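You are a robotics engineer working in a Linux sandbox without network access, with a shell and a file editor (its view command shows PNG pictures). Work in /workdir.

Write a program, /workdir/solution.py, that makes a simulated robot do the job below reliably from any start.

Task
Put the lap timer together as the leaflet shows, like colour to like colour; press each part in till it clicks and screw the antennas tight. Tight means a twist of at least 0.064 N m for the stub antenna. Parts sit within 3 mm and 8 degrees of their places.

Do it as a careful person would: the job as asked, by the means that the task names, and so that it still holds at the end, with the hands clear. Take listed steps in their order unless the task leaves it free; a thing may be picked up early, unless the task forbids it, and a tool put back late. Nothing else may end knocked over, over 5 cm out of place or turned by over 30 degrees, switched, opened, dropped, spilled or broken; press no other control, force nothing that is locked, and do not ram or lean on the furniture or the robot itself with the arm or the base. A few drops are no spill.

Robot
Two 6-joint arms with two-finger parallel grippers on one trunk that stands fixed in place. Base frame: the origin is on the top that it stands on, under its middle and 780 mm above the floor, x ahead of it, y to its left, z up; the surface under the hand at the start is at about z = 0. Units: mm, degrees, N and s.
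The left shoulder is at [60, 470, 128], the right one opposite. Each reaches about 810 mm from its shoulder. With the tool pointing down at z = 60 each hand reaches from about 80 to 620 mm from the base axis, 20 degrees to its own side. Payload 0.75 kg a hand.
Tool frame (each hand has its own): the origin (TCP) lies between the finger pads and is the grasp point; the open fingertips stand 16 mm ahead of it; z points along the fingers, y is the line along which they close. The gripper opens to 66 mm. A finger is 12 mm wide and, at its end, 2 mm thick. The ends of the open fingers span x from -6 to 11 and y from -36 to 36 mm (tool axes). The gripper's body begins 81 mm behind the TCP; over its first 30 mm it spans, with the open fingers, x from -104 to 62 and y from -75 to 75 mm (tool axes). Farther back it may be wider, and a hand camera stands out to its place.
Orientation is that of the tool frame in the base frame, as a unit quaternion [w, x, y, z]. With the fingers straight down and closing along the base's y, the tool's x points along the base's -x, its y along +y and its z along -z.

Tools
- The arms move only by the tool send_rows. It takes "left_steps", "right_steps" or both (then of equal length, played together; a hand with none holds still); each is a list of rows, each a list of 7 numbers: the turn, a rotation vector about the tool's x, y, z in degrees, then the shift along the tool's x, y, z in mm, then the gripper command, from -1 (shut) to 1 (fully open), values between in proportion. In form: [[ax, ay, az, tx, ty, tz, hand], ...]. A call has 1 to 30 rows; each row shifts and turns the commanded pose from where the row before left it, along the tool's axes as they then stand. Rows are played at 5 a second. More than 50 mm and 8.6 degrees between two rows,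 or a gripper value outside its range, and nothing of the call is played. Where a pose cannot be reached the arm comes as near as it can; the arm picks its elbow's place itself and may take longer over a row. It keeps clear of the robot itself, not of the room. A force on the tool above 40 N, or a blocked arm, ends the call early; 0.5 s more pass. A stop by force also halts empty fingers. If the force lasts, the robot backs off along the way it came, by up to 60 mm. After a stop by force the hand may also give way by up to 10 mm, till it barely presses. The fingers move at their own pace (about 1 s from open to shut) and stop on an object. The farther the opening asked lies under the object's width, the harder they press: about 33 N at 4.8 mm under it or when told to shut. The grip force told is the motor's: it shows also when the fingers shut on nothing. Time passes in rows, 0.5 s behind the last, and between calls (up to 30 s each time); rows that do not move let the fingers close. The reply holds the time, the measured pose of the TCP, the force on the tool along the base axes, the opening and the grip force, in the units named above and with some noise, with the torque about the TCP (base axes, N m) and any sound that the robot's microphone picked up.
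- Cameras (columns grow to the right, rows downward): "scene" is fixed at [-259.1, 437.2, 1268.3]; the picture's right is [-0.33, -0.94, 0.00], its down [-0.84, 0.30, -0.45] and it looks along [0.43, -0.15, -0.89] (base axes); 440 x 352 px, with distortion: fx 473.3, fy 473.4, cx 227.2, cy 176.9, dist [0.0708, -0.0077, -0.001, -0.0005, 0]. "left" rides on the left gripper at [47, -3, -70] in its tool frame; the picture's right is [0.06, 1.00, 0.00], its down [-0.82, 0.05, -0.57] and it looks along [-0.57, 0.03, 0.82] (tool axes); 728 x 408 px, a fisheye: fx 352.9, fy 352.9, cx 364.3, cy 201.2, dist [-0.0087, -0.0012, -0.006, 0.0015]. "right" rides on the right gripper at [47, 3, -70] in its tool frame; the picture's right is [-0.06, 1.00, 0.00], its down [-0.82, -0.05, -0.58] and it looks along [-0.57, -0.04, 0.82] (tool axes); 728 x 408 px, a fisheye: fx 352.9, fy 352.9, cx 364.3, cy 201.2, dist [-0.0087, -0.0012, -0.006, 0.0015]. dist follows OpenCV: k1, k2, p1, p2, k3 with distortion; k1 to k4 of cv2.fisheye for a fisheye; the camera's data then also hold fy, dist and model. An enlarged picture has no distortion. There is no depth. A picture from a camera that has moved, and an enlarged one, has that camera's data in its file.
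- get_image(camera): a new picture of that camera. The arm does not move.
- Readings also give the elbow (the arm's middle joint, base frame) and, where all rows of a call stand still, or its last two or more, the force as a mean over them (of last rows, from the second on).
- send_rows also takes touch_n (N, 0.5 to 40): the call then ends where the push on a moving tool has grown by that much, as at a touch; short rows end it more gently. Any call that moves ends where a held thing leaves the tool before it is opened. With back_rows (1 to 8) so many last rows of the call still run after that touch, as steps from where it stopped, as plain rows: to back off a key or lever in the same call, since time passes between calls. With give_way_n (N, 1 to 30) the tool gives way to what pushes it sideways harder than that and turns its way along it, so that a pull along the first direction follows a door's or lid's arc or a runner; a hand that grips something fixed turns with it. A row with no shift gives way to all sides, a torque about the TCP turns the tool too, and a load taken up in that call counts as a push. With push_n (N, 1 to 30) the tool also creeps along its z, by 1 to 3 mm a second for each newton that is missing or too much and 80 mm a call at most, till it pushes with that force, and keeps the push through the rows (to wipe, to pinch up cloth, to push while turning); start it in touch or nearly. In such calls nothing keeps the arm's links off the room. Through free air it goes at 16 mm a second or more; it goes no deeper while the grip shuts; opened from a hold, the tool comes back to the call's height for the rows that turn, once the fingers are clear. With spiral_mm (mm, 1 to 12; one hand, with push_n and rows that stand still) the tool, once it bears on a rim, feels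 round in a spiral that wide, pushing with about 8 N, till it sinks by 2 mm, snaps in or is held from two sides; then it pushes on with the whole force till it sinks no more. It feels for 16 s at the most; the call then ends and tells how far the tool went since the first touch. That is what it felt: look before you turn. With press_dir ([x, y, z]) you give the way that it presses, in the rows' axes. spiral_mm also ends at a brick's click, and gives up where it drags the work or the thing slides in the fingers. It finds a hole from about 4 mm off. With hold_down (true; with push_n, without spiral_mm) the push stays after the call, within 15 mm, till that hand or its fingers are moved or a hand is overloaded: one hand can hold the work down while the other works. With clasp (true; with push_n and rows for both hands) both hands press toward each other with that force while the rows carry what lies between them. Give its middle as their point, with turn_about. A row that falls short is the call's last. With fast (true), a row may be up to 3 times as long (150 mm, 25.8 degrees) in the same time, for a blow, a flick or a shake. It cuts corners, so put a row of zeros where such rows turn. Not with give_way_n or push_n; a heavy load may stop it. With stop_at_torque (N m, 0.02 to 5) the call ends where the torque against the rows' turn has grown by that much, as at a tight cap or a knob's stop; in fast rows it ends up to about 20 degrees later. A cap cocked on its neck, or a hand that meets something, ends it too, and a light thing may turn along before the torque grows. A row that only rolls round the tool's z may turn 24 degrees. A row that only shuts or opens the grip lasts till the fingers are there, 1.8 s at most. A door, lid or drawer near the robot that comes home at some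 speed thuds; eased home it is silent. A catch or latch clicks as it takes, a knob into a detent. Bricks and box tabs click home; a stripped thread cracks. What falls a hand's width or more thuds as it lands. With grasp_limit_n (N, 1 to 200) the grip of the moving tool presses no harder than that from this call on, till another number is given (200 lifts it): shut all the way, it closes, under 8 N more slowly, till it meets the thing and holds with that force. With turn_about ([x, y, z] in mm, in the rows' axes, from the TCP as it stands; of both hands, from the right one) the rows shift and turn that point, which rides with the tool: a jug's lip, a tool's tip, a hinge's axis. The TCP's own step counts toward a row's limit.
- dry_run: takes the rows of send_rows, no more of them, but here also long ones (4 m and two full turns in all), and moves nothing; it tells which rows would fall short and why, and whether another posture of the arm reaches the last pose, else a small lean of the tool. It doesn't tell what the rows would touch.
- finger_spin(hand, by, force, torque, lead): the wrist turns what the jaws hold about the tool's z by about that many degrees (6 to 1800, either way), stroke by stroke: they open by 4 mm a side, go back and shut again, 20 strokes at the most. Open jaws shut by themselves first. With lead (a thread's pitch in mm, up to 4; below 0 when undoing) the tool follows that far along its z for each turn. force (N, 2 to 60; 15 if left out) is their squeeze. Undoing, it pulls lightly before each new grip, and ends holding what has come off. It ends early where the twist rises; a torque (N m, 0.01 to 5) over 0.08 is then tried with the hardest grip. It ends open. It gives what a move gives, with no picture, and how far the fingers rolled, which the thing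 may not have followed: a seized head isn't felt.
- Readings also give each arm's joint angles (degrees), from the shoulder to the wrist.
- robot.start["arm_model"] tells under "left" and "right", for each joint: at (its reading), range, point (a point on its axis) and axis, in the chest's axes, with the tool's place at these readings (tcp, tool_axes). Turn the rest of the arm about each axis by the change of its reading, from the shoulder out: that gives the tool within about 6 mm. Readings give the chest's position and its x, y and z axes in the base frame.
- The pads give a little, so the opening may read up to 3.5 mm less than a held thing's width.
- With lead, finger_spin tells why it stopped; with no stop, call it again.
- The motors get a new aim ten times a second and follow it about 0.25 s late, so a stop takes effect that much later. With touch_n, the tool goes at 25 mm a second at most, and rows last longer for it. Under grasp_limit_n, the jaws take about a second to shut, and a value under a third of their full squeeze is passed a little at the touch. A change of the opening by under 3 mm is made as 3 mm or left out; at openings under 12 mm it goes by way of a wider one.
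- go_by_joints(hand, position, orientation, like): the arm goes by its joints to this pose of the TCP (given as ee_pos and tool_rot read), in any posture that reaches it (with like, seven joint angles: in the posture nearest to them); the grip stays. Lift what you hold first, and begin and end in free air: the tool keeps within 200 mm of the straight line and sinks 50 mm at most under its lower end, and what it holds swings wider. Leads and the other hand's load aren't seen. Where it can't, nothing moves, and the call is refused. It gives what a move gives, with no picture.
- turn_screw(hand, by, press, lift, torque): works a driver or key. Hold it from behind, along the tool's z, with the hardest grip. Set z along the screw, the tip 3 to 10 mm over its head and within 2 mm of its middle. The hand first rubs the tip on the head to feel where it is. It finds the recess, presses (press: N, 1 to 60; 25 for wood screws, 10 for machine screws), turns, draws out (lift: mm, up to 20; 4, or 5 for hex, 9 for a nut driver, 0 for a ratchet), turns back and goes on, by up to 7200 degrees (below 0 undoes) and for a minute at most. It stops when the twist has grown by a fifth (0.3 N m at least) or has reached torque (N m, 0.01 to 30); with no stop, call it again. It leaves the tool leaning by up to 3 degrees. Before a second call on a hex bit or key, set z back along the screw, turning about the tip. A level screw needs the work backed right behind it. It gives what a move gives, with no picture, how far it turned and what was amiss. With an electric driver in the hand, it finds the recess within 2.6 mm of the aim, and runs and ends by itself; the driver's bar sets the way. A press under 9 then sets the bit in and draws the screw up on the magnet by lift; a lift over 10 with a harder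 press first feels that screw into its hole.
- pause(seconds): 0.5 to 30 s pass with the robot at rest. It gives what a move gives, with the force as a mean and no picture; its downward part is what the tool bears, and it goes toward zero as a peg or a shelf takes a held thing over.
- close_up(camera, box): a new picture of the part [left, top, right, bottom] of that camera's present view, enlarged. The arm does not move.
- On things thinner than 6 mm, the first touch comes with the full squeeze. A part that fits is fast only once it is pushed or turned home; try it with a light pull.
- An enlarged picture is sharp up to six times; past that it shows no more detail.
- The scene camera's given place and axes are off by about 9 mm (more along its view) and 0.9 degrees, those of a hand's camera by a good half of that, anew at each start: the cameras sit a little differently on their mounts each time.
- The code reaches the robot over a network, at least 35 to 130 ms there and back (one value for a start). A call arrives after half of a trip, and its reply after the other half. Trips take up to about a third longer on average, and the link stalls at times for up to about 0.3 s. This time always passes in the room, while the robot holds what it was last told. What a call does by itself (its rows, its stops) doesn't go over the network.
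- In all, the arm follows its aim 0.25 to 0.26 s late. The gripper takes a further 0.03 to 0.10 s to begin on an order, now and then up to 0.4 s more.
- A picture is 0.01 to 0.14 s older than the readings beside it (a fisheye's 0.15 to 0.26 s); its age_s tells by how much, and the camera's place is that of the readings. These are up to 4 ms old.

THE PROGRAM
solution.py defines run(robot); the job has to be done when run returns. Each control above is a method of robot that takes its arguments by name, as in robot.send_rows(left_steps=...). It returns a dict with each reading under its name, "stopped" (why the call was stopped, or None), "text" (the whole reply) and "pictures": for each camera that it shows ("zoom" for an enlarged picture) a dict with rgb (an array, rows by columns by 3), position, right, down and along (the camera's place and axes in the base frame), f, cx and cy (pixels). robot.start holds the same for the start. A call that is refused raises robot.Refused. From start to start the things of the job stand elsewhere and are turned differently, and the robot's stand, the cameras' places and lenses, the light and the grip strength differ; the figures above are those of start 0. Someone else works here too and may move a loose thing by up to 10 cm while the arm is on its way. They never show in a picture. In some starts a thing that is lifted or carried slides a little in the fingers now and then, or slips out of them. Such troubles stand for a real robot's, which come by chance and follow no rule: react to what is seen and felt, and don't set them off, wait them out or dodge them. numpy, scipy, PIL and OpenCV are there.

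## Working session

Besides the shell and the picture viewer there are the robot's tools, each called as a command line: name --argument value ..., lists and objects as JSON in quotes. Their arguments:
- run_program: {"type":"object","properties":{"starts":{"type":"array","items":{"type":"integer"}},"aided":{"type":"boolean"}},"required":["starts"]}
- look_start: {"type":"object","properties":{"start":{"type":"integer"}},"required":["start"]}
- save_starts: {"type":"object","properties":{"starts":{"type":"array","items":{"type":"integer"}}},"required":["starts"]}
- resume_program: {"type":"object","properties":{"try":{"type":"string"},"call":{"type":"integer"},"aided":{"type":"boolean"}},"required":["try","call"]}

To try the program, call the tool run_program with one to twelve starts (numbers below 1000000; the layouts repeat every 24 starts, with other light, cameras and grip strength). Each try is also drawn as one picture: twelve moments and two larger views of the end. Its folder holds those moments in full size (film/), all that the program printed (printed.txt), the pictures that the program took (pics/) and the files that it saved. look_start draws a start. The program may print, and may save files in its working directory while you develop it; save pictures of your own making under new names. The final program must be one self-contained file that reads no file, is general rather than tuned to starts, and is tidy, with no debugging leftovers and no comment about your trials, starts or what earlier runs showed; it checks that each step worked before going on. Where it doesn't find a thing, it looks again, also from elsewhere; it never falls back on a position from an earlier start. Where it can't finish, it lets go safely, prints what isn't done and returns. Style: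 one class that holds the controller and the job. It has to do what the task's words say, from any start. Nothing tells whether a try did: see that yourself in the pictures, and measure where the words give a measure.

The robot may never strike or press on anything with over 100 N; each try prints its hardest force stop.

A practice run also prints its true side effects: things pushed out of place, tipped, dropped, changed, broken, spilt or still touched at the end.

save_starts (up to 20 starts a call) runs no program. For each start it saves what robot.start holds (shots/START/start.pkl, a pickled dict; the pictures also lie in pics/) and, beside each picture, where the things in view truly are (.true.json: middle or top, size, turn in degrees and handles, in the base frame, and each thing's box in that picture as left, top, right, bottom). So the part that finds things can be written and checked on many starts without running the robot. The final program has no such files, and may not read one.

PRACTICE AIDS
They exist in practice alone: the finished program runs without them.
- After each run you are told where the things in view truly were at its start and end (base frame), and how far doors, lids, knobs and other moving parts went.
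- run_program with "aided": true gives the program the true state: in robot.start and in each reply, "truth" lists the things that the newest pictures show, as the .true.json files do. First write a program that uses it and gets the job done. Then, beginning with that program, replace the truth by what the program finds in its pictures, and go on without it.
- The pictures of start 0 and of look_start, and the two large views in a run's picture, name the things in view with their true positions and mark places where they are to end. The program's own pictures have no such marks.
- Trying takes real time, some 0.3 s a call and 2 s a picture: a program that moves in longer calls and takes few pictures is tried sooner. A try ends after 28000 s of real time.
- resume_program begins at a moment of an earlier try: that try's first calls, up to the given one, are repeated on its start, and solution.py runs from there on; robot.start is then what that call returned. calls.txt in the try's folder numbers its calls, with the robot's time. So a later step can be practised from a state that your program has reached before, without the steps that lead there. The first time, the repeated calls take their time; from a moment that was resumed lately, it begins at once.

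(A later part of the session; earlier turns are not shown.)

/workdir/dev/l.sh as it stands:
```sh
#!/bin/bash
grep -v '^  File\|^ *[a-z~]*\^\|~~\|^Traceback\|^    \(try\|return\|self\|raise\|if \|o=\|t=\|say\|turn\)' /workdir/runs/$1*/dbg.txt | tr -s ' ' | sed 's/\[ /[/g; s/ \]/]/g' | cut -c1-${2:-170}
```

run_program --starts '[25,28,29,30,32,33,34,35,37,40,42,43]'

```text
start 25: the program ran to its end; ended at 1125 s after 780 calls; force stops 0; side effects: none; picture: runs/036_start25/film.png
truly, at the start (base frame, mm): red receiver card middle [158.0, 64.0, 24.0], turned -92.0 degrees; yellow receiver card middle [160.0, 156.0, 24.0], turned -92.0 degrees; green receiver card middle [156.0, 18.0, 24.0], turned -92.0 degrees; blue receiver card middle [159.0, 110.0, 24.0], turned -92.0 degrees; processor card middle [205.0, 128.0, 24.0], turned -92.0 degrees; round beeper middle [158.0, -29.0, 11.0], turned -13.0 degrees; purple cell middle [446.0, 24.0, 9.0], turned -39.0 degrees; purple cell middle [263.0, 94.0, 22.0], turned -169.0 degrees; timer hood middle [249.0, 506.0, 32.0], turned -93.0 degrees; stub antenna middle [320.0, 152.0, 39.0], turned -92.0 degrees; stub antenna middle [319.0, 106.0, 39.0], turned -92.0 degrees; stub antenna middle [318.0, 60.0, 39.0], turned -92.0 degrees; stub antenna middle [316.0, 14.0, 39.0], turned -92.0 degrees; timer parts rack middle [237.0, 85.0, 10.0], turned -92.0 degrees; timer base middle [297.0, 290.0, 18.0], turned -90.0 degrees; flight battery middle [367.0, -250.0, 19.0], turned -90.0 degrees
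truly, at the end (base frame, mm): red receiver card middle [308.0, 352.0, 32.0], turned -90.0 degrees; yellow receiver card middle [308.0, 314.0, 32.0], turned -90.0 degrees; green receiver card middle [308.0, 276.0, 32.0], turned -89.0 degrees; blue receiver card middle [309.0, 238.0, 32.0], turned -88.0 degrees; processor card middle [274.0, 322.0, 31.0], turned -89.0 degrees; round beeper middle [277.0, 244.0, 23.0], turned -44.0 degrees; purple cell middle [239.0, 255.0, 23.0], turned -90.0 degrees; purple cell middle [238.0, 333.0, 23.0], turned -90.0 degrees; timer hood middle [273.0, 295.0, 43.0], turned -89.0 degrees; stub antenna middle [351.0, 362.0, 63.0], turned -53.0 degrees; stub antenna middle [352.0, 318.0, 63.0], turned -89.0 degrees; stub antenna middle [352.0, 274.0, 63.0], turned -101.0 degrees; stub antenna middle [353.0, 230.0, 63.0], turned -100.0 degrees; spare motor middle [312.0, -453.0, 20.0], turned -35.0 degrees; spare motor middle [305.0, -497.0, 20.0], turned -110.0 degrees; flight battery middle [367.0, -350.0, 19.0], turned -90.0 degrees
The lap timer is put together.

start 28: the program ran to its end; ended at 1210 s after 821 calls; force stops 0; side effects: none; picture: runs/036_start28/film.png
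truly, at the start (base frame, mm): red receiver card middle [193.0, 42.0, 24.0], turned -90.0 degrees; yellow receiver card middle [193.0, 134.0, 24.0], turned -90.0 degrees; green receiver card middle [193.0, -4.0, 24.0], turned -90.0 degrees; blue receiver card middle [193.0, 88.0, 24.0], turned -90.0 degrees; processor card middle [239.0, 107.0, 24.0], turned -90.0 degrees; round beeper middle [96.0, 246.0, 11.0], turned -158.0 degrees; purple cell middle [399.0, 49.0, 9.0], turned -88.0 degrees; purple cell middle [441.0, -27.0, 9.0], turned -79.0 degrees; timer hood middle [308.0, 504.0, 32.0], turned 24.0 degrees; stub antenna middle [353.0, 134.0, 39.0], turned -90.0 degrees; stub antenna middle [353.0, 88.0, 39.0], turned -90.0 degrees; stub antenna middle [353.0, 42.0, 39.0], turned -90.0 degrees; stub antenna middle [353.0, -4.0, 39.0], turned -90.0 degrees; timer parts rack middle [272.0, 65.0, 10.0], turned -90.0 degrees; flight battery middle [367.0, -250.0, 19.0], turned -90.0 degrees; anticlockwise spare propeller middle [482.0, -191.0, 4.0], turned -90.0 degrees
truly, at the end (base frame, mm): red receiver card middle [318.0, 349.0, 32.0], turned -91.0 degrees; yellow receiver card middle [317.0, 311.0, 31.0], turned -91.0 degrees; green receiver card middle [316.0, 273.0, 32.0], turned -90.0 degrees; blue receiver card middle [316.0, 235.0, 31.0], turned -91.0 degrees; processor card middle [283.0, 320.0, 31.0], turned -90.0 degrees; round beeper middle [284.0, 242.0, 23.0], turned -171.0 degrees; purple cell middle [247.0, 332.0, 23.0], turned -91.0 degrees; purple cell middle [246.0, 254.0, 23.0], turned -91.0 degrees; timer hood middle [282.0, 293.0, 43.0], turned -91.0 degrees; stub antenna middle [361.0, 358.0, 63.0], turned -91.0 degrees; stub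 antenna middle [361.0, 314.0, 63.0], turned -82.0 degrees; stub antenna middle [360.0, 270.0, 63.0], turned -91.0 degrees; stub antenna middle [360.0, 226.0, 63.0], turned -91.0 degrees; spare motor middle [311.0, -453.0, 20.0], turned -35.0 degrees; timer leaflet middle [557.0, 376.0, 133.0], turned -97.0 degrees; flight battery middle [367.0, -350.0, 19.0], turned -90.0 degrees
Trouble: the antenna did not go into its place.
The lap timer is put together.

start 29: the program ran to its end; ended at 847 s after 561 calls; force stops 1, the hardest at 40 N; side effects: none; picture: runs/036_start29/film.png
truly, at the start (base frame, mm): red receiver card middle [243.0, 60.0, 24.0], turned -94.0 degrees; yellow receiver card middle [250.0, 152.0, 24.0], turned -94.0 degrees; green receiver card middle [240.0, 15.0, 24.0], turned -94.0 degrees; blue receiver card middle [247.0, 106.0, 24.0], turned -94.0 degrees; processor card middle [293.0, 122.0, 24.0], turned -94.0 degrees; round beeper middle [222.0, 279.0, 11.0], turned 138.0 degrees; purple cell middle [438.0, 0.0, 9.0], turned 72.0 degrees; purple cell middle [199.0, 160.0, 9.0], turned 62.0 degrees; timer hood middle [285.0, 488.0, 32.0], turned 145.0 degrees; stub antenna middle [409.0, 141.0, 39.0], turned -94.0 degrees; stub antenna middle [406.0, 95.0, 39.0], turned -94.0 degrees; stub antenna middle [403.0, 49.0, 39.0], turned -94.0 degrees; stub antenna middle [400.0, 3.0, 39.0], turned -94.0 degrees; timer parts rack middle [323.0, 78.0, 10.0], turned -94.0 degrees; timer base middle [347.0, 290.0, 18.0], turned -90.0 degrees; timer leaflet middle [590.0, 302.0, 133.0], turned -87.0 degrees
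truly, at the end (base frame, mm): red receiver card middle [361.0, 350.0, 31.0], turned -90.0 degrees; yellow receiver card middle [360.0, 312.0, 31.0], turned -90.0 degrees; green receiver card middle [360.0, 274.0, 31.0], turned -91.0 degrees; blue receiver card middle [359.0, 236.0, 31.0], turned -91.0 degrees; processor card middle [326.0, 320.0, 31.0], turned -91.0 degrees; round beeper middle [327.0, 242.0, 23.0], turned 140.0 degrees; purple cell middle [290.0, 333.0, 23.0], turned -90.0 degrees; purple cell middle [169.0, 277.0, 9.0], turned -93.0 degrees; timer hood middle [285.0, 488.0, 32.0], turned 145.0 degrees; stub antenna middle [410.0, 141.0, 39.0], turned -94.0 degrees; stub antenna middle [406.0, 95.0, 39.0], turned -94.0 degrees; stub antenna middle [403.0, 49.0, 39.0], turned -94.0 degrees; stub antenna middle [399.0, 4.0, 39.0], turned -94.0 degrees; spare motor middle [361.0, -453.0, 20.0], turned -35.0 degrees; spare motor middle [355.0, -497.0, 20.0], turned -110.0 degrees; spare arm middle [289.0, -505.0, 5.0], turned -90.0 degrees
Trouble: the arm met something on its way.
Trouble: the cell did not click.
Trouble: the cell did not click.
Trouble: the cell did not click.
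Trouble: the cell did not click.
Trouble: the cell did not click.
Trouble: the cell did not click.
Trouble: the cell did not click.
Trouble: the cell did not click.
Not fitted: cell, hood, antenna, antenna, antenna, antenna.

start 30: the program ran to its end; ended at 1159 s after 773 calls; force stops 0; side effects: none; picture: runs/036_start30/film.png
truly, at the start (base frame, mm): red receiver card middle [193.0, 42.0, 24.0], turned -90.0 degrees; yellow receiver card middle [193.0, 134.0, 24.0], turned -90.0 degrees; green receiver card middle [193.0, -4.0, 24.0], turned -90.0 degrees; blue receiver card middle [193.0, 88.0, 24.0], turned -90.0 degrees; processor card middle [238.0, 107.0, 24.0], turned -90.0 degrees; round beeper middle [249.0, 186.0, 11.0], turned -178.0 degrees; purple cell middle [177.0, 202.0, 9.0], turned 113.0 degrees; purple cell middle [147.0, 70.0, 9.0], turned -113.0 degrees; timer hood middle [232.0, 498.0, 32.0], turned 94.0 degrees; stub antenna middle [353.0, 134.0, 39.0], turned -90.0 degrees; stub antenna middle [353.0, 88.0, 39.0], turned -90.0 degrees; stub antenna middle [353.0, 42.0, 39.0], turned -90.0 degrees; stub antenna middle [353.0, -4.0, 39.0], turned -90.0 degrees; charger start key middle [501.0, -473.0, 42.0], slid to -0.0 (shut 0.0, open 2.0); charger mode dial middle [509.0, -534.0, 49.0], turned to 0.0 degrees (shut 0.0, open 270.0); orange battery's plug middle [541.0, -534.0, 66.0], turned -90.0 degrees
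truly, at the end (base frame, mm): red receiver card middle [306.0, 356.0, 32.0], turned -92.0 degrees; yellow receiver card middle [306.0, 318.0, 32.0], turned -90.0 degrees; blue receiver card middle [305.0, 242.0, 32.0], turned -89.0 degrees; processor card middle [271.0, 326.0, 31.0], turned -91.0 degrees; round beeper middle [273.0, 248.0, 23.0], turned -116.0 degrees; purple cell middle [235.0, 338.0, 23.0], turned -90.0 degrees; purple cell middle [235.0, 260.0, 23.0], turned -90.0 degrees; timer hood middle [270.0, 299.0, 43.0], turned -90.0 degrees; stub antenna middle [350.0, 365.0, 63.0], turned -71.0 degrees; stub antenna middle [349.0, 321.0, 63.0], turned -99.0 degrees; stub antenna middle [349.0, 277.0, 63.0], turned -103.0 degrees; stub antenna middle [349.0, 233.0, 63.0], turned -133.0 degrees; spare motor middle [312.0, -453.0, 20.0], turned -35.0 degrees; spare motor middle [305.0, -497.0, 20.0], turned -110.0 degrees; flight battery middle [367.0, -350.0, 19.0], turned -90.0 degrees; teal battery's plug middle [367.0, -392.0, 5.0], turned -90.0 degrees
truly, parts that move: charger start key slides from 0 (shut) to 2 (open) mm: -0 at the start, -0 to -0 on the way, -0 at the end; charger mode dial turns from 0 (shut) to 270 (open) degrees: 0 at the start, 0 to 0 on the way, 0 at the end
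Trouble: the cell slipped out of the fingers.
The lap timer is put together.

start 32: the program ran to its end; ended at 1226 s after 876 calls; force stops 2, the hardest at 40 N; side effects: none; picture: runs/036_start32/film.png
truly, at the start (base frame, mm): red receiver card middle [193.0, 42.0, 24.0], turned -90.0 degrees; yellow receiver card middle [193.0, 134.0, 24.0], turned -90.0 degrees; green receiver card middle [193.0, -4.0, 24.0], turned -90.0 degrees; blue receiver card middle [193.0, 88.0, 24.0], turned -90.0 degrees; processor card middle [239.0, 107.0, 24.0], turned -90.0 degrees; round beeper middle [240.0, 15.0, 16.0], turned -90.0 degrees; purple cell middle [186.0, 178.0, 9.0], turned -175.0 degrees; purple cell middle [152.0, 8.0, 9.0], turned 78.0 degrees; timer hood middle [332.0, 549.0, 32.0], turned 82.0 degrees; stub antenna middle [353.0, 134.0, 39.0], turned -90.0 degrees; stub antenna middle [353.0, 88.0, 39.0], turned -90.0 degrees; stub antenna middle [353.0, 42.0, 39.0], turned -90.0 degrees; stub antenna middle [353.0, -4.0, 39.0], turned -90.0 degrees; timer parts rack middle [272.0, 65.0, 10.0], turned -90.0 degrees; timer base middle [297.0, 290.0, 18.0], turned -90.0 degrees; flight battery middle [367.0, -250.0, 19.0], turned -90.0 degrees
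truly, at the end (base frame, mm): red receiver card middle [307.0, 352.0, 32.0], turned -87.0 degrees; yellow receiver card middle [310.0, 314.0, 31.0], turned -86.0 degrees; green receiver card middle [314.0, 276.0, 32.0], turned -86.0 degrees; blue receiver card middle [316.0, 238.0, 33.0], turned -86.0 degrees; processor card middle [275.0, 320.0, 31.0], turned -86.0 degrees; round beeper middle [283.0, 242.0, 23.0], turned -88.0 degrees; purple cell middle [238.0, 329.0, 23.0], turned -86.0 degrees; purple cell middle [244.0, 252.0, 23.0], turned -86.0 degrees; timer hood middle [276.0, 293.0, 43.0], turned 94.0 degrees; stub antenna middle [350.0, 364.0, 63.0], turned -81.0 degrees; stub antenna middle [353.0, 320.0, 63.0], turned -79.0 degrees; stub antenna middle [356.0, 277.0, 63.0], turned -82.0 degrees; stub antenna middle [359.0, 233.0, 63.0], turned -127.0 degrees; spare motor middle [311.0, -453.0, 20.0], turned -35.0 degrees; spare motor middle [305.0, -497.0, 20.0], turned -110.0 degrees; flight battery middle [367.0, -350.0, 19.0], turned -90.0 degrees
Trouble: the cell slipped out of the fingers.
Trouble: the hand did not get to the cell.
Trouble: the arm met something on its way.
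Trouble: the arm met something on its way.
The lap timer is put together.

start 33: the program ran to its end; ended at 666 s after 456 calls; force stops 2, the hardest at 48 N; side effects: none; picture: runs/036_start33/film.png
truly, at the start (base frame, mm): red receiver card middle [206.0, 44.0, 24.0], turned -88.0 degrees; yellow receiver card middle [202.0, 136.0, 24.0], turned -88.0 degrees; green receiver card middle [208.0, -2.0, 24.0], turned -88.0 degrees; blue receiver card middle [204.0, 90.0, 24.0], turned -88.0 degrees; processor card middle [249.0, 111.0, 24.0], turned -88.0 degrees; round beeper middle [165.0, 247.0, 11.0], turned 121.0 degrees; purple cell middle [446.0, 8.0, 9.0], turned -175.0 degrees; purple cell middle [355.0, -36.0, 9.0], turned 1.0 degrees; timer hood middle [307.0, 544.0, 32.0], turned -105.0 degrees; stub antenna middle [362.0, 143.0, 39.0], turned -88.0 degrees; stub antenna middle [364.0, 97.0, 39.0], turned -88.0 degrees; stub antenna middle [366.0, 51.0, 39.0], turned -88.0 degrees; stub antenna middle [368.0, 5.0, 39.0], turned -88.0 degrees; timer leaflet middle [526.0, 406.0, 133.0], turned -95.0 degrees; timer parts rack middle [284.0, 71.0, 10.0], turned -88.0 degrees; timer base middle [297.0, 290.0, 18.0], turned -90.0 degrees
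truly, at the end (base frame, mm): red receiver card middle [310.0, 355.0, 31.0], turned -95.0 degrees; yellow receiver card middle [307.0, 317.0, 31.0], turned -95.0 degrees; green receiver card middle [305.0, 279.0, 32.0], turned -94.0 degrees; blue receiver card middle [302.0, 241.0, 32.0], turned -93.0 degrees; processor card middle [273.0, 327.0, 31.0], turned -94.0 degrees; round beeper middle [270.0, 250.0, 23.0], turned 116.0 degrees; purple cell middle [446.0, 8.0, 9.0], turned -175.0 degrees; purple cell middle [235.0, 123.0, 22.0], turned 135.0 degrees; timer hood middle [307.0, 544.0, 32.0], turned -105.0 degrees; stub antenna middle [361.0, 152.0, 39.0], turned -87.0 degrees; stub antenna middle [363.0, 106.0, 39.0], turned -87.0 degrees; stub antenna middle [366.0, 60.0, 39.0], turned -87.0 degrees; stub antenna middle [368.0, 14.0, 39.0], turned -87.0 degrees; timer leaflet middle [526.0, 406.0, 133.0], turned -95.0 degrees; spare motor middle [311.0, -453.0, 20.0], turned -35.0 degrees; spare motor middle [305.0, -497.0, 20.0], turned -110.0 degrees
Trouble: the cell did not click.
Trouble: the cell did not click.
Trouble: the cell did not click.
Trouble: the cell did not click.
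Trouble: the cell did not click.
Trouble: the cell did not click.
Trouble: the cell did not click.
Trouble: the cell did not click.
Not fitted: cell, cell, hood, antenna, antenna, antenna, antenna.

start 34: the program ran to its end; ended at 1022 s after 692 calls; force stops 0; side effects: none; picture: runs/036_start34/film.png
truly, at the start (base frame, mm): red receiver card middle [210.0, 62.0, 24.0], turned -96.0 degrees; yellow receiver card middle [220.0, 154.0, 24.0], turned -96.0 degrees; green receiver card middle [206.0, 17.0, 24.0], turned -96.0 degrees; blue receiver card middle [215.0, 108.0, 24.0], turned -96.0 degrees; processor card middle [262.0, 123.0, 24.0], turned -96.0 degrees; round beeper middle [155.0, 71.0, 11.0], turned -9.0 degrees; purple cell middle [163.0, 259.0, 9.0], turned 156.0 degrees; purple cell middle [307.0, 28.0, 22.0], turned -96.0 degrees; timer hood middle [290.0, 527.0, 32.0], turned -117.0 degrees; stub antenna middle [379.0, 138.0, 39.0], turned -96.0 degrees; stub antenna middle [374.0, 92.0, 39.0], turned -96.0 degrees; stub antenna middle [370.0, 47.0, 39.0], turned -96.0 degrees; stub antenna middle [365.0, 1.0, 39.0], turned -96.0 degrees; timer parts rack middle [291.0, 78.0, 10.0], turned -96.0 degrees; timer base middle [297.0, 290.0, 18.0], turned -90.0 degrees; flight battery middle [367.0, -250.0, 19.0], turned -90.0 degrees
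truly, at the end (base frame, mm): red receiver card middle [308.0, 356.0, 31.0], turned -90.0 degrees; yellow receiver card middle [308.0, 318.0, 31.0], turned -91.0 degrees; green receiver card middle [307.0, 280.0, 32.0], turned -90.0 degrees; blue receiver card middle [307.0, 242.0, 32.0], turned -90.0 degrees; processor card middle [273.0, 326.0, 31.0], turned -91.0 degrees; round beeper middle [275.0, 248.0, 23.0], turned -10.0 degrees; purple cell middle [238.0, 338.0, 23.0], turned -90.0 degrees; purple cell middle [237.0, 260.0, 23.0], turned -91.0 degrees; timer hood middle [272.0, 299.0, 43.0], turned -90.0 degrees; stub antenna middle [352.0, 365.0, 63.0], turned -55.0 degrees; stub antenna middle [351.0, 321.0, 63.0], turned -139.0 degrees; stub antenna middle [351.0, 277.0, 63.0], turned -95.0 degrees; stub antenna middle [351.0, 233.0, 63.0], turned -151.0 degrees; spare motor middle [311.0, -453.0, 20.0], turned -35.0 degrees; flight battery middle [367.0, -350.0, 19.0], turned -90.0 degrees; spare motor middle [305.0, -497.0, 20.0], turned -110.0 degrees
The lap timer is put together.

start 35: the program ran to its end; ended at 423 s after 275 calls; force stops 0; side effects: none; picture: runs/036_start35/film.png
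truly, at the start (base frame, mm): red receiver card middle [222.0, 67.0, 24.0], turned -92.0 degrees; yellow receiver card middle [226.0, 159.0, 24.0], turned -92.0 degrees; green receiver card middle [220.0, 21.0, 24.0], turned -92.0 degrees; blue receiver card middle [224.0, 113.0, 24.0], turned -92.0 degrees; processor card middle [270.0, 130.0, 24.0], turned -92.0 degrees; round beeper middle [170.0, 61.0, 11.0], turned -95.0 degrees; purple cell middle [451.0, 11.0, 9.0], turned -57.0 degrees; purple cell middle [156.0, 208.0, 9.0], turned -58.0 degrees; timer hood middle [313.0, 517.0, 32.0], turned -116.0 degrees; stub antenna middle [386.0, 153.0, 39.0], turned -92.0 degrees; stub antenna middle [384.0, 107.0, 39.0], turned -92.0 degrees; stub antenna middle [382.0, 61.0, 39.0], turned -92.0 degrees; stub antenna middle [380.0, 15.0, 39.0], turned -92.0 degrees; timer parts rack middle [301.0, 87.0, 10.0], turned -92.0 degrees; timer base middle [297.0, 290.0, 18.0], turned -90.0 degrees; flight battery middle [367.0, -250.0, 19.0], turned -90.0 degrees
truly, at the end (base frame, mm): red receiver card middle [311.0, 351.0, 32.0], turned -90.0 degrees; yellow receiver card middle [310.0, 313.0, 32.0], turned -91.0 degrees; green receiver card middle [309.0, 275.0, 32.0], turned -90.0 degrees; blue receiver card middle [309.0, 237.0, 32.0], turned -90.0 degrees; processor card middle [275.0, 321.0, 31.0], turned -91.0 degrees; round beeper middle [182.0, 56.0, 10.0], turned -70.0 degrees; purple cell middle [451.0, 11.0, 9.0], turned -57.0 degrees; purple cell middle [156.0, 208.0, 9.0], turned -58.0 degrees; timer hood middle [313.0, 517.0, 32.0], turned -116.0 degrees; stub antenna middle [386.0, 153.0, 39.0], turned -92.0 degrees; stub antenna middle [384.0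, 107.0, 39.0], turned -92.0 degrees; stub antenna middle [382.0, 61.0, 39.0], turned -92.0 degrees; stub antenna middle [381.0, 15.0, 39.0], turned -92.0 degrees; spare motor middle [311.0, -453.0, 20.0], turned -35.0 degrees; spare motor middle [305.0, -497.0, 20.0], turned -110.0 degrees; flight battery middle [367.0, -350.0, 19.0], turned -90.0 degrees
Trouble: the beeper is not where it was.
Trouble: the beeper is not where it was.
Trouble: the beeper is not where it was.
Trouble: the beeper is not where it was.
Trouble: the beeper is not where it was.
Trouble: the beeper is not where it was.
Not fitted: beeper, cell, cell, hood, antenna, antenna, antenna, antenna.

start 37: the program ran to its end; ended at 687 s after 454 calls; force stops 7, the hardest at 49 N; side effects: none; picture: runs/036_start37/film.png
truly, at the start (base frame, mm): red receiver card middle [211.0, 52.0, 24.0], turned -89.0 degrees; yellow receiver card middle [210.0, 144.0, 24.0], turned -89.0 degrees; green receiver card middle [212.0, 6.0, 24.0], turned -89.0 degrees; blue receiver card middle [210.0, 98.0, 24.0], turned -89.0 degrees; processor card middle [255.0, 118.0, 24.0], turned -89.0 degrees; round beeper middle [150.0, -13.0, 11.0], turned 143.0 degrees; purple cell middle [401.0, 63.0, 9.0], turned -88.0 degrees; purple cell middle [288.0, 111.0, 22.0], turned 90.0 degrees; timer hood middle [320.0, 479.0, 32.0], turned 160.0 degrees; stub antenna middle [370.0, 147.0, 39.0], turned -89.0 degrees; stub antenna middle [370.0, 101.0, 39.0], turned -89.0 degrees; stub antenna middle [371.0, 55.0, 39.0], turned -89.0 degrees; stub antenna middle [372.0, 9.0, 39.0], turned -89.0 degrees; timer parts rack middle [289.0, 76.0, 10.0], turned -89.0 degrees; timer leaflet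 middle [556.0, 249.0, 133.0], turned -93.0 degrees; timer base middle [297.0, 290.0, 18.0], turned -90.0 degrees
truly, at the end (base frame, mm): red receiver card middle [306.0, 354.0, 32.0], turned -91.0 degrees; yellow receiver card middle [306.0, 316.0, 32.0], turned -92.0 degrees; green receiver card middle [305.0, 278.0, 32.0], turned -90.0 degrees; blue receiver card middle [305.0, 240.0, 32.0], turned -90.0 degrees; processor card middle [272.0, 324.0, 31.0], turned -90.0 degrees; round beeper middle [273.0, 247.0, 23.0], turned 146.0 degrees; purple cell middle [401.0, 63.0, 9.0], turned -89.0 degrees; purple cell middle [236.0, 337.0, 23.0], turned -91.0 degrees; timer hood middle [320.0, 479.0, 32.0], turned 160.0 degrees; stub antenna middle [370.0, 147.0, 39.0], turned -89.0 degrees; stub antenna middle [362.0, 110.0, 40.0], turned -94.0 degrees; stub antenna middle [380.0, 84.0, 21.0], turned -20.0 degrees; stub antenna middle [373.0, 9.0, 39.0], turned -89.0 degrees; spare motor middle [311.0, -453.0, 20.0], turned -35.0 degrees; spare motor middle [305.0, -497.0, 20.0], turned -110.0 degrees; flight battery middle [367.0, -350.0, 19.0], turned -90.0 degrees
Trouble: the arm met something on its way.
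Trouble: the arm met something on its way.
Trouble: the arm met something on its way.
Trouble: the arm met something on its way.
Trouble: the arm met something on its way.
Trouble: the cell is not where it was.
Trouble: the arm met something on its way.
Trouble: the arm met something on its way.
Not fitted: cell, hood, antenna, antenna, antenna, antenna.

start 40: the program ran to its end; ended at 1240 s after 915 calls; force stops 0; side effects: none; picture: runs/036_start40/film.png
truly, at the start (base frame, mm): red receiver card middle [182.0, 57.0, 24.0], turned -89.0 degrees; yellow receiver card middle [180.0, 149.0, 24.0], turned -89.0 degrees; green receiver card middle [183.0, 11.0, 24.0], turned -89.0 degrees; blue receiver card middle [181.0, 103.0, 24.0], turned -89.0 degrees; processor card middle [226.0, 123.0, 24.0], turned -89.0 degrees; round beeper middle [501.0, 73.0, 11.0], turned 114.0 degrees; purple cell middle [400.0, 153.0, 9.0], turned -100.0 degrees; purple cell middle [168.0, 212.0, 9.0], turned -166.0 degrees; timer hood middle [295.0, 548.0, 32.0], turned 81.0 degrees; stub antenna middle [340.0, 152.0, 39.0], turned -89.0 degrees; stub antenna middle [341.0, 106.0, 39.0], turned -89.0 degrees; stub antenna middle [342.0, 60.0, 39.0], turned -89.0 degrees; stub antenna middle [343.0, 14.0, 39.0], turned -89.0 degrees; charger start key middle [501.0, -473.0, 42.0], slid to -0.0 (shut 0.0, open 2.0); charger mode dial middle [509.0, -534.0, 49.0], turned to 0.0 degrees (shut 0.0, open 270.0); charging tile middle [409.0, -498.0, 3.0], turned -90.0 degrees
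truly, at the end (base frame, mm): red receiver card middle [314.0, 352.0, 31.0], turned -91.0 degrees; yellow receiver card middle [313.0, 314.0, 31.0], turned -91.0 degrees; green receiver card middle [313.0, 276.0, 33.0], turned -91.0 degrees; blue receiver card middle [312.0, 238.0, 33.0], turned -91.0 degrees; processor card middle [278.0, 323.0, 31.0], turned -91.0 degrees; purple cell middle [241.0, 258.0, 23.0], turned -91.0 degrees; purple cell middle [243.0, 336.0, 23.0], turned -91.0 degrees; timer hood middle [277.0, 296.0, 43.0], turned 89.0 degrees; stub antenna middle [358.0, 360.0, 63.0], turned -68.0 degrees; stub antenna middle [357.0, 316.0, 63.0], turned -86.0 degrees; stub antenna middle [356.0, 272.0, 63.0], turned -86.0 degrees; stub antenna middle [355.0, 228.0, 63.0], turned -107.0 degrees; spare motor middle [312.0, -453.0, 20.0], turned -35.0 degrees; flight battery middle [367.0, -350.0, 19.0], turned -90.0 degrees; spare motor middle [305.0, -497.0, 20.0], turned -110.0 degrees; teal battery's plug middle [367.0, -392.0, 5.0], turned -90.0 degrees
truly, parts that move: charger start key slides from 0 (shut) to 2 (open) mm: -0 at the start, -0 to -0 on the way, -0 at the end; charger mode dial turns from 0 (shut) to 270 (open) degrees: 0 at the start, 0 to 0 on the way, 0 at the end
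Trouble: the beeper did not go into its place.
Trouble: the beeper did not go into its place.
Trouble: the beeper did not click.
Trouble: the beeper did not click.
The lap timer is put together.

start 42: the program ran to its end; ended at 685 s after 475 calls; force stops 8, the hardest at 49 N; side effects: lt rack is still touched; lt cell1 is still touched; picture: runs/036_start42/film.png
truly, at the start (base frame, mm): red receiver card middle [164.0, 45.0, 24.0], turned -91.0 degrees; yellow receiver card middle [166.0, 137.0, 24.0], turned -91.0 degrees; green receiver card middle [164.0, -1.0, 24.0], turned -91.0 degrees; blue receiver card middle [165.0, 91.0, 24.0], turned -91.0 degrees; processor card middle [211.0, 109.0, 24.0], turned -91.0 degrees; round beeper middle [410.0, 228.0, 11.0], turned 167.0 degrees; purple cell middle [149.0, 267.0, 9.0], turned 40.0 degrees; purple cell middle [309.0, -53.0, 9.0], turned 174.0 degrees; timer hood middle [298.0, 511.0, 32.0], turned -51.0 degrees; stub antenna middle [326.0, 134.0, 39.0], turned -91.0 degrees; stub antenna middle [325.0, 88.0, 39.0], turned -91.0 degrees; stub antenna middle [324.0, 42.0, 39.0], turned -91.0 degrees; stub antenna middle [324.0, -4.0, 39.0], turned -91.0 degrees; timer parts rack middle [243.0, 67.0, 10.0], turned -91.0 degrees; timer base middle [297.0, 290.0, 18.0], turned -90.0 degrees; flight battery middle [367.0, -250.0, 19.0], turned -90.0 degrees
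truly, at the end (base frame, mm): red receiver card middle [309.0, 352.0, 32.0], turned -92.0 degrees; yellow receiver card middle [308.0, 314.0, 32.0], turned -92.0 degrees; green receiver card middle [307.0, 276.0, 32.0], turned -92.0 degrees; blue receiver card middle [307.0, 238.0, 32.0], turned -91.0 degrees; processor card middle [274.0, 323.0, 31.0], turned -92.0 degrees; round beeper middle [274.0, 245.0, 23.0], turned -83.0 degrees; purple cell middle [218.0, 117.0, 32.0], turned -94.0 degrees; purple cell middle [309.0, -53.0, 9.0], turned 174.0 degrees; timer hood middle [298.0, 511.0, 32.0], turned -51.0 degrees; stub antenna middle [326.0, 134.0, 39.0], turned -91.0 degrees; stub antenna middle [325.0, 88.0, 39.0], turned -91.0 degrees; stub antenna middle [325.0, 42.0, 39.0], turned -91.0 degrees; stub antenna middle [324.0, -4.0, 39.0], turned -91.0 degrees; timer parts rack middle [244.0, 66.0, 10.0], turned -91.0 degrees; timer base middle [290.0, 295.0, 18.0], turned -92.0 degrees; spare motor middle [312.0, -453.0, 20.0], turned -35.0 degrees
Trouble: the cell did not click.
Trouble: the cell did not click.
Trouble: the cell did not click.
Trouble: the cell did not click.
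Trouble: the cell did not click.
Trouble: the cell did not click.
Trouble: the cell did not click.
Trouble: the cell did not click.
Trouble: the arm met something on its way.
Trouble: the arm met something on its way.
Not fitted: cell, cell, hood, antenna, antenna, antenna, antenna.

start 43: the program ran to its end; ended at 1020 s after 693 calls; force stops 0; side effects: none; picture: runs/036_start43/film.png
truly, at the start (base frame, mm): red receiver card middle [243.0, 42.0, 24.0], turned -90.0 degrees; yellow receiver card middle [243.0, 134.0, 24.0], turned -90.0 degrees; green receiver card middle [243.0, -4.0, 24.0], turned -90.0 degrees; blue receiver card middle [243.0, 88.0, 24.0], turned -90.0 degrees; processor card middle [289.0, 107.0, 24.0], turned -90.0 degrees; round beeper middle [470.0, 43.0, 11.0], turned -174.0 degrees; purple cell middle [194.0, 119.0, 9.0], turned -103.0 degrees; purple cell middle [459.0, 167.0, 9.0], turned 98.0 degrees; timer hood middle [355.0, 489.0, 32.0], turned 148.0 degrees; stub antenna middle [403.0, 134.0, 39.0], turned -90.0 degrees; stub antenna middle [403.0, 88.0, 39.0], turned -90.0 degrees; stub antenna middle [403.0, 42.0, 39.0], turned -90.0 degrees; stub antenna middle [403.0, -4.0, 39.0], turned -90.0 degrees; timer parts rack middle [322.0, 65.0, 10.0], turned -90.0 degrees; flight battery middle [417.0, -250.0, 19.0], turned -90.0 degrees; anticlockwise spare propeller middle [532.0, -191.0, 4.0], turned -90.0 degrees
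truly, at the end (base frame, mm): red receiver card middle [352.0, 355.0, 32.0], turned -87.0 degrees; yellow receiver card middle [354.0, 317.0, 32.0], turned -88.0 degrees; green receiver card middle [355.0, 279.0, 32.0], turned -87.0 degrees; blue receiver card middle [357.0, 241.0, 32.0], turned -86.0 degrees; processor card middle [318.0, 324.0, 31.0], turned -88.0 degrees; purple cell middle [286.0, 256.0, 23.0], turned -87.0 degrees; purple cell middle [282.0, 334.0, 23.0], turned -88.0 degrees; timer hood middle [319.0, 297.0, 43.0], turned 93.0 degrees; stub antenna middle [395.0, 366.0, 63.0], turned -68.0 degrees; stub antenna middle [397.0, 323.0, 63.0], turned -101.0 degrees; stub antenna middle [399.0, 279.0, 63.0], turned -102.0 degrees; stub antenna middle [401.0, 235.0, 63.0], turned -134.0 degrees; spare motor middle [361.0, -453.0, 20.0], turned -35.0 degrees; spare motor middle [355.0, -497.0, 20.0], turned -110.0 degrees; spare arm middle [289.0, -505.0, 5.0], turned -90.0 degrees; spare arm middle [317.0, -505.0, 5.0], turned -90.0 degrees
Trouble: the hood did not click.
The lap timer is put together.
```

```bash
cd /workdir/dev; ./l.sh 036_start33 150 | sed -n '/===== cell/,$p' | grep -v "base 0" | head -48; echo; ./l.sh 036_start42 150 | sed -n '/===== cell/,$p' | grep -v "base 0" | head -40
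```

```text
===== cell #210 p58
 grip cost 652 tool [334.7 -43.5 19.6 -37.1 -23. 169.7] open 27 3.8s
 ! call 212 ['left hand out of reach, approached as far as the arm can: row 21 (row 21: the arm is stretched; short by 10.0 mm and 4.0 degrees)']
 ! call 213 ['left hand out of reach, approached as far as the arm can: row 2 (row 2: the arm is stretched; short by 9.0 mm and 2.0 degrees)']
 travelled 13s #213 t 307.2 tool [299.3 -57.9 99.4 -38. -22.9 171.8] F [-0.6, 4.3, 0.3] T [-0.17, 0.02, -0.08] w 28.3 elb 187.9
 p58 rack 0.64 489 [291.2 60.7 -2.6] lean [2.2 1.8] rise -2.0 multi 0.53 
 p59 seek cell 0.97 [354. -48.2 1.6 1.1 0.2 86.6] 0s
 grip cost 546 tool [348. -48. 13.2 -35.5 0.2 172.9] open 27 3.8s
 travelled 6s #216 t 314.1 tool [311.4 -47.3 78.5 -34.7 -1.5 172.6] F [3.64, -11.14, -1.01] T [0.16, 0.01, 0.04] w 28.3 elb 239.8
 p60 sight 1.00/200 [349.7 -41.9 4.7 1.9 1. 87.9]
 p61 sight 0.99/252 [350.1 -42. 5.3 2.3 1.3 87.7]
 p62 sight 0.86/303 [350. -42.2 5.2 3.5 2.5 87.3]
 p63 sight 0.95/309 [350.4 -42.5 5.4 3.8 2.8 87.3]
 p64 sight 0.96/302 [350.4 -42.6 5.4 3.8 2.8 87.3]
 grip #245 t 345.8 tool [344.7 -43.4 17.5 -30.4 -0.2 174.9] F [-0.01, 0.62, 2.35] T [0.16, 0.19, 0.07] w 16.8 elb 232.0
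 travelled 19s #250 t 360.0 tool [266.2 339.6 83.7 -16.7 20.1 81.6] F [0.42, 0.57, 2.17] T [0.0, 0.17, -0.11] w 16.8 elb 474.9
 held 0.70 0.71/13 [0.8 -0.1 -12.6 19. -19. -88.5] miss [23.6 -0.1 31.8]
 held 0.64 0.72/13 [0.7 -0.2 -12.7 19. -19. -88.5] miss [0.8 -1.6 12.3]
 held 0.67 0.74/13 [0.8 -0.2 -12.7 18.9 -18.9 -88.6] miss [1.2 -0.8 8.4]
 peck from [0. -2.5 3.8] #261
 held 0.56 0.83/13 SLID[-0.4 0. -3.7 -0.1 6.5 0.3] [-1.3 0. -9.5 13.8 -13.7 -89.6] miss [1.1 -0. -0.5]
 held 0.78 0.78/5 [-1.3 0.1 -9.6 12.9 -12.8 -89.8] miss [1.8 -0.6 -2.7]
 before #267 t 382.7 tool [245.2 341.6 43. -18.7 19.5 85.5] F [-1.2, 3.7, 8.2] T [-0.13, 0.21, -0.21] w 16.8 elb 478.1
 ! call 268 ["stopped in row 17: touch"]
 pushed #269 t 388.8 tool [242.1 343. 28.8 -19.8 19.8 85.5] F [2.35, -2.24, -5.56] T [0.01, -0.13, 0.08] w 15.0 elb 475.1
 held 0.24 0.61/64 SLID[3.6 0.1 -10.5 0.3 4.9 -0.9] [-5. 0.1 1.1 9.8 -9.9 -89.] miss [-0.6 -1. -4.6]
 before #270 t 388.8 tool [243. 341.8 29.7 -20.1 20.1 85.4] F [2.35, -2.24, -5.56] T [0.01, -0.13, 0.08] w 15.0 elb 475.1
 ! call 271 ["stopped in row 9: touch"]
 pushed #272 t 397.9 tool [243.3 342.9 29. -20.6 20. 86.1] F [0.77, 1.49, 2.73] T [-0.15, 0.16, 0.0] w 15.0 elb 475.1
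TROUBLE the cell did not click
===== cell #273 p71
 travelled 7s #276 t 403.9 tool [245. 344.1 65.8 -10. 9.9 86.6] F [0.31, -0.09, 1.99] T [0.05, 0.14, -0.04] w 15.0 elb 494.0
 held 0.56 0.61/13 [-3.9 0.1 1.1 8.6 -8.7 -89.1] miss [6.5 7.8 29.9]
 held 0.66 0.66/13 [-3.9 0.1 1.1 8.6 -8.7 -89.1] miss [0.7 -0.9 14.9]
 held 0.69 0.70/13 [-3.9 0.1 1.1 8.6 -8.7 -89.1] miss [0.4 -1.7 6.6]
 peck from [0.2 -2.3 4.6] #285
 held 0.35 0.81/13 SLID[0.1 -0. 1.2 -0.1 9.8 0.7] [-3.3 0.1 0.6 2.2 -2.2 -90.1] miss [0.7 -3.1 -4.1]
 held 0.52 0.64/13 SLID[-1.7 -0.2 2.2 0. 0.9 -0.3] [-1.4 -0.1 -1.6 1.5 -1.5 -89.8] miss [3.5 1.9 -8.4]
 peck from [-0.1 -2.7 3.7] #294
 held 0.61 0.62/13 [-1.4 0. -1.5 1.4 -1.5 -89.6] miss [3.9 0.6 -3.8]
 held 0.64 0.69/13 [-1.4 -0. -1.5 1.3 -1.3 -89.6] miss [0.2 2.1 -5.1]
 before #300 t 437.7 tool [236.8 336.8 33.9 -1.5 0.9 85.6] F [-0.1, -1.6, 0.4] T [-0.02, -0.15, -0.03] w 14.3 elb 480.1
 ! call 301 ["stopped in row 9: touch"]
 pushed #302 t 442.6 tool [234.7 337.5 30. -1.4 1. 85.] F [-0.25, -1.74, -2.02] T [-0.08, -0.2, -0.04] w 14.3 elb 477.9
 held 0.64 0.70/13 [-1.3 -0.1 -1.6 1.4 -1.5 -89.7] miss [-1.1 1.6 -9.1]
 before #303 t 442.6 tool [235.6 336.7 30. -1.2 1.1 85.1] F [-0.25, -1.74, -2.02] T [-0.08, -0.2, -0.04] w 14.3 elb 477.9
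 ! call 304 ["stopped in row 8: touch"]
 pushed #305 t 447.4 tool [234.9 337.4 30.3 -1.6 1. 85.] F [-1.84, 0.79, 3.03] T [0.03, 0.09, -0.02] w 14.3 elb 477.9

===== cell #245 p64
 grip cost 9 tool [144.9 266.8 19.6 0.4 -1.4 40.3] open 40 0.1s
 travelled 6s #247 t 340.5 tool [145. 263.4 108.4 -0.6 -2. 39.7] F [2.08, -4.49, -0.39] T [-0.09, 0.04, 0.05] w 40.5 elb 519.2
 p64 rack 0.68 507 [249.2 74.3 3.3] lean [3.3 0.] rise -0.8 
 p65 seek cell 0.89 [140.4 266.3 7. 1. 2.1 134.7] 0s
 grip cost 9 tool [141.4 267.2 18. -0.6 1.8 44.7] open 40 0.1s
 travelled 2s #250 t 342.9 tool [144. 268.3 102.9 -0.7 2. 45.] F [1.69, -4.27, 0.81] T [0.22, 0.09, -0.04] w 40.5 elb 519.1
 p66 sight 0.87/355 [142.7 266.2 7.6 1.5 3.2 135.2]
 p67 sight 0.91/428 [143.7 265.7 8.9 0.9 1.7 135.6]
 p68 sight 0.96/499 [144.1 266.5 8.7 0.4 0.5 135.9]
 p69 sight 0.97/506 [143.8 266.8 8.5 0.3 0.2 136.]
 grip #263 t 355.6 tool [145.6 268.1 18.9 -0.1 0.4 45.9] F [0.51, -1.59, 3.91] T [0.25, 0.05, -0.08] w 17.0 elb 460.9
 travelled 14s #268 t 366.1 tool [222.9 341.9 78.4 0.3 0.2 -87.8] F [-0.14, -0.22, 2.64] T [0.12, 0.13, -0.04] w 17.0 elb 499.1
 held 0.81 0.81/5 [-1.8 0.1 -9.8 0.6 0.6 90.1] miss [-12.4 10.9 30.4]
 held 0.82 0.82/5 [-1.8 -0. -9.7 0.6 0.6 90.] miss [-1.4 -0.1 13.]
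 held 0.68 0.74/13 [-1.7 0.2 -9.9 0.4 0.4 90.1] miss [0.5 -0.9 7.4]
 peck from [0.6 -2. 4.4] #279
 held 0.52 0.69/13 SLID[-0.2 -0.1 -2. -0. -6.1 0.3] [-1.7 -0.1 -8.6 -4.9 -5. 89.6] miss [-1.5 -0.3 -6.]
 before #283 t 386.0 tool [233.9 331. 40.2 -0.7 -0.3 -87.2] F [-3.6, 4.3, 3.3] T [-0.21, -0.12, 0.01] w 17.0 elb 474.0
 ! call 284 ["stopped in row 14: touch"]
 pushed #285 t 392.1 tool [234.6 331.7 34.7 -0.5 -0.5 -87.3] F [-0.46, 1.45, -1.62] T [-0.09, -0.23, -0.09] w 16.7 elb 471.0
 held 0.36 0.63/13 SLID[1.4 0. -6.1 0. -1.7 -0.1] [-3. -0.1 -2.6 -6.3 -6.3 89.6] miss [-1.3 0.3 -5.5]
 before #286 t 392.1 tool [234.1 330.2 34.7 -0.6 -0.5 -87.3] F [-0.46, 1.45, -1.62] T [-0.09, -0.23, -0.09] w 16.7 elb 471.0
 ! call 287 ["stopped in row 12: touch"]
 pushed #288 t 397.8 tool [235.5 331.4 30.4 -0.6 -1.2 -87.] F [-0.92, 0.81, 5.98] T [0.15, 0.06, -0.04] w 14.6 elb 469.9
TROUBLE the cell did not click
===== cell #289 p75
 travelled 7s #292 t 403.3 tool [236.4 328.8 70.6 5.9 6.8 -86.2] F [0.24, -0.04, 3.09] T [0.12, 0.18, 0.02] w 14.6 elb 473.1
 held 0.54 0.69/13 SLID[0.4 -0. -3.2 0. -0.2 -0.1] [-3.5 -0.1 0.6 -6.5 -6.5 89.7] miss [3.1 -1.5 34.9]
 held 0.73 0.73/13 [-3.5 -0. 0.6 -6.4 -6.3 90.] miss [-0.7 -0.3 14.]
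 held 0.76 0.76/5 [-3.5 -0. 0.6 -6.4 -6.3 89.9] miss [-0.8 0.4 7.1]
 peck from [-0.1 -2.6 4.2] #299
 held 0.47 0.62/13 SLID[-0.5 0.1 -1.3 0.1 -6. -0.3] [-4. -0. 1.5 -11.2 -11.2 89.7] miss [-0.3 -0.7 -5.]
 before #303 t 416.9 tool [233.2 329.2 30.5 6.2 6.3 -86.6] F [-4.2, 4.2, 4.3] T [-0.29, -0.16, -0.01] w 14.6 elb 454.0
 ! call 304 ["stopped in row 8: touch"]
 pushed #305 t 421.6 tool [233.8 330.7 30.5 6.3 6.2 -86.4] F [-3.88, 2.65, 2.18] T [-0.13, -0.23, -0.04] w 14.6 elb 455.0
 held 0.60 0.62/13 [-4.1 -0. 1.6 -11.4 -11.3 89.7] miss [-0.3 -0.7 -4.9]
 before #306 t 421.6 tool [233.3 329.1 30.5 6.4 6.2 -86.4] F [-3.88, 2.65, 2.18] T [-0.13, -0.23, -0.04] w 14.6 elb 455.0
 ! call 307 ["stopped in row 8: touch"]
 pushed #308 t 426.5 tool [233.9 330.6 30.4 6.4 6.2 -86.3] F [-0.71, 0.46, 5.07] T [0.0, -0.06, 0.0] w 14.6 elb 454.8
```

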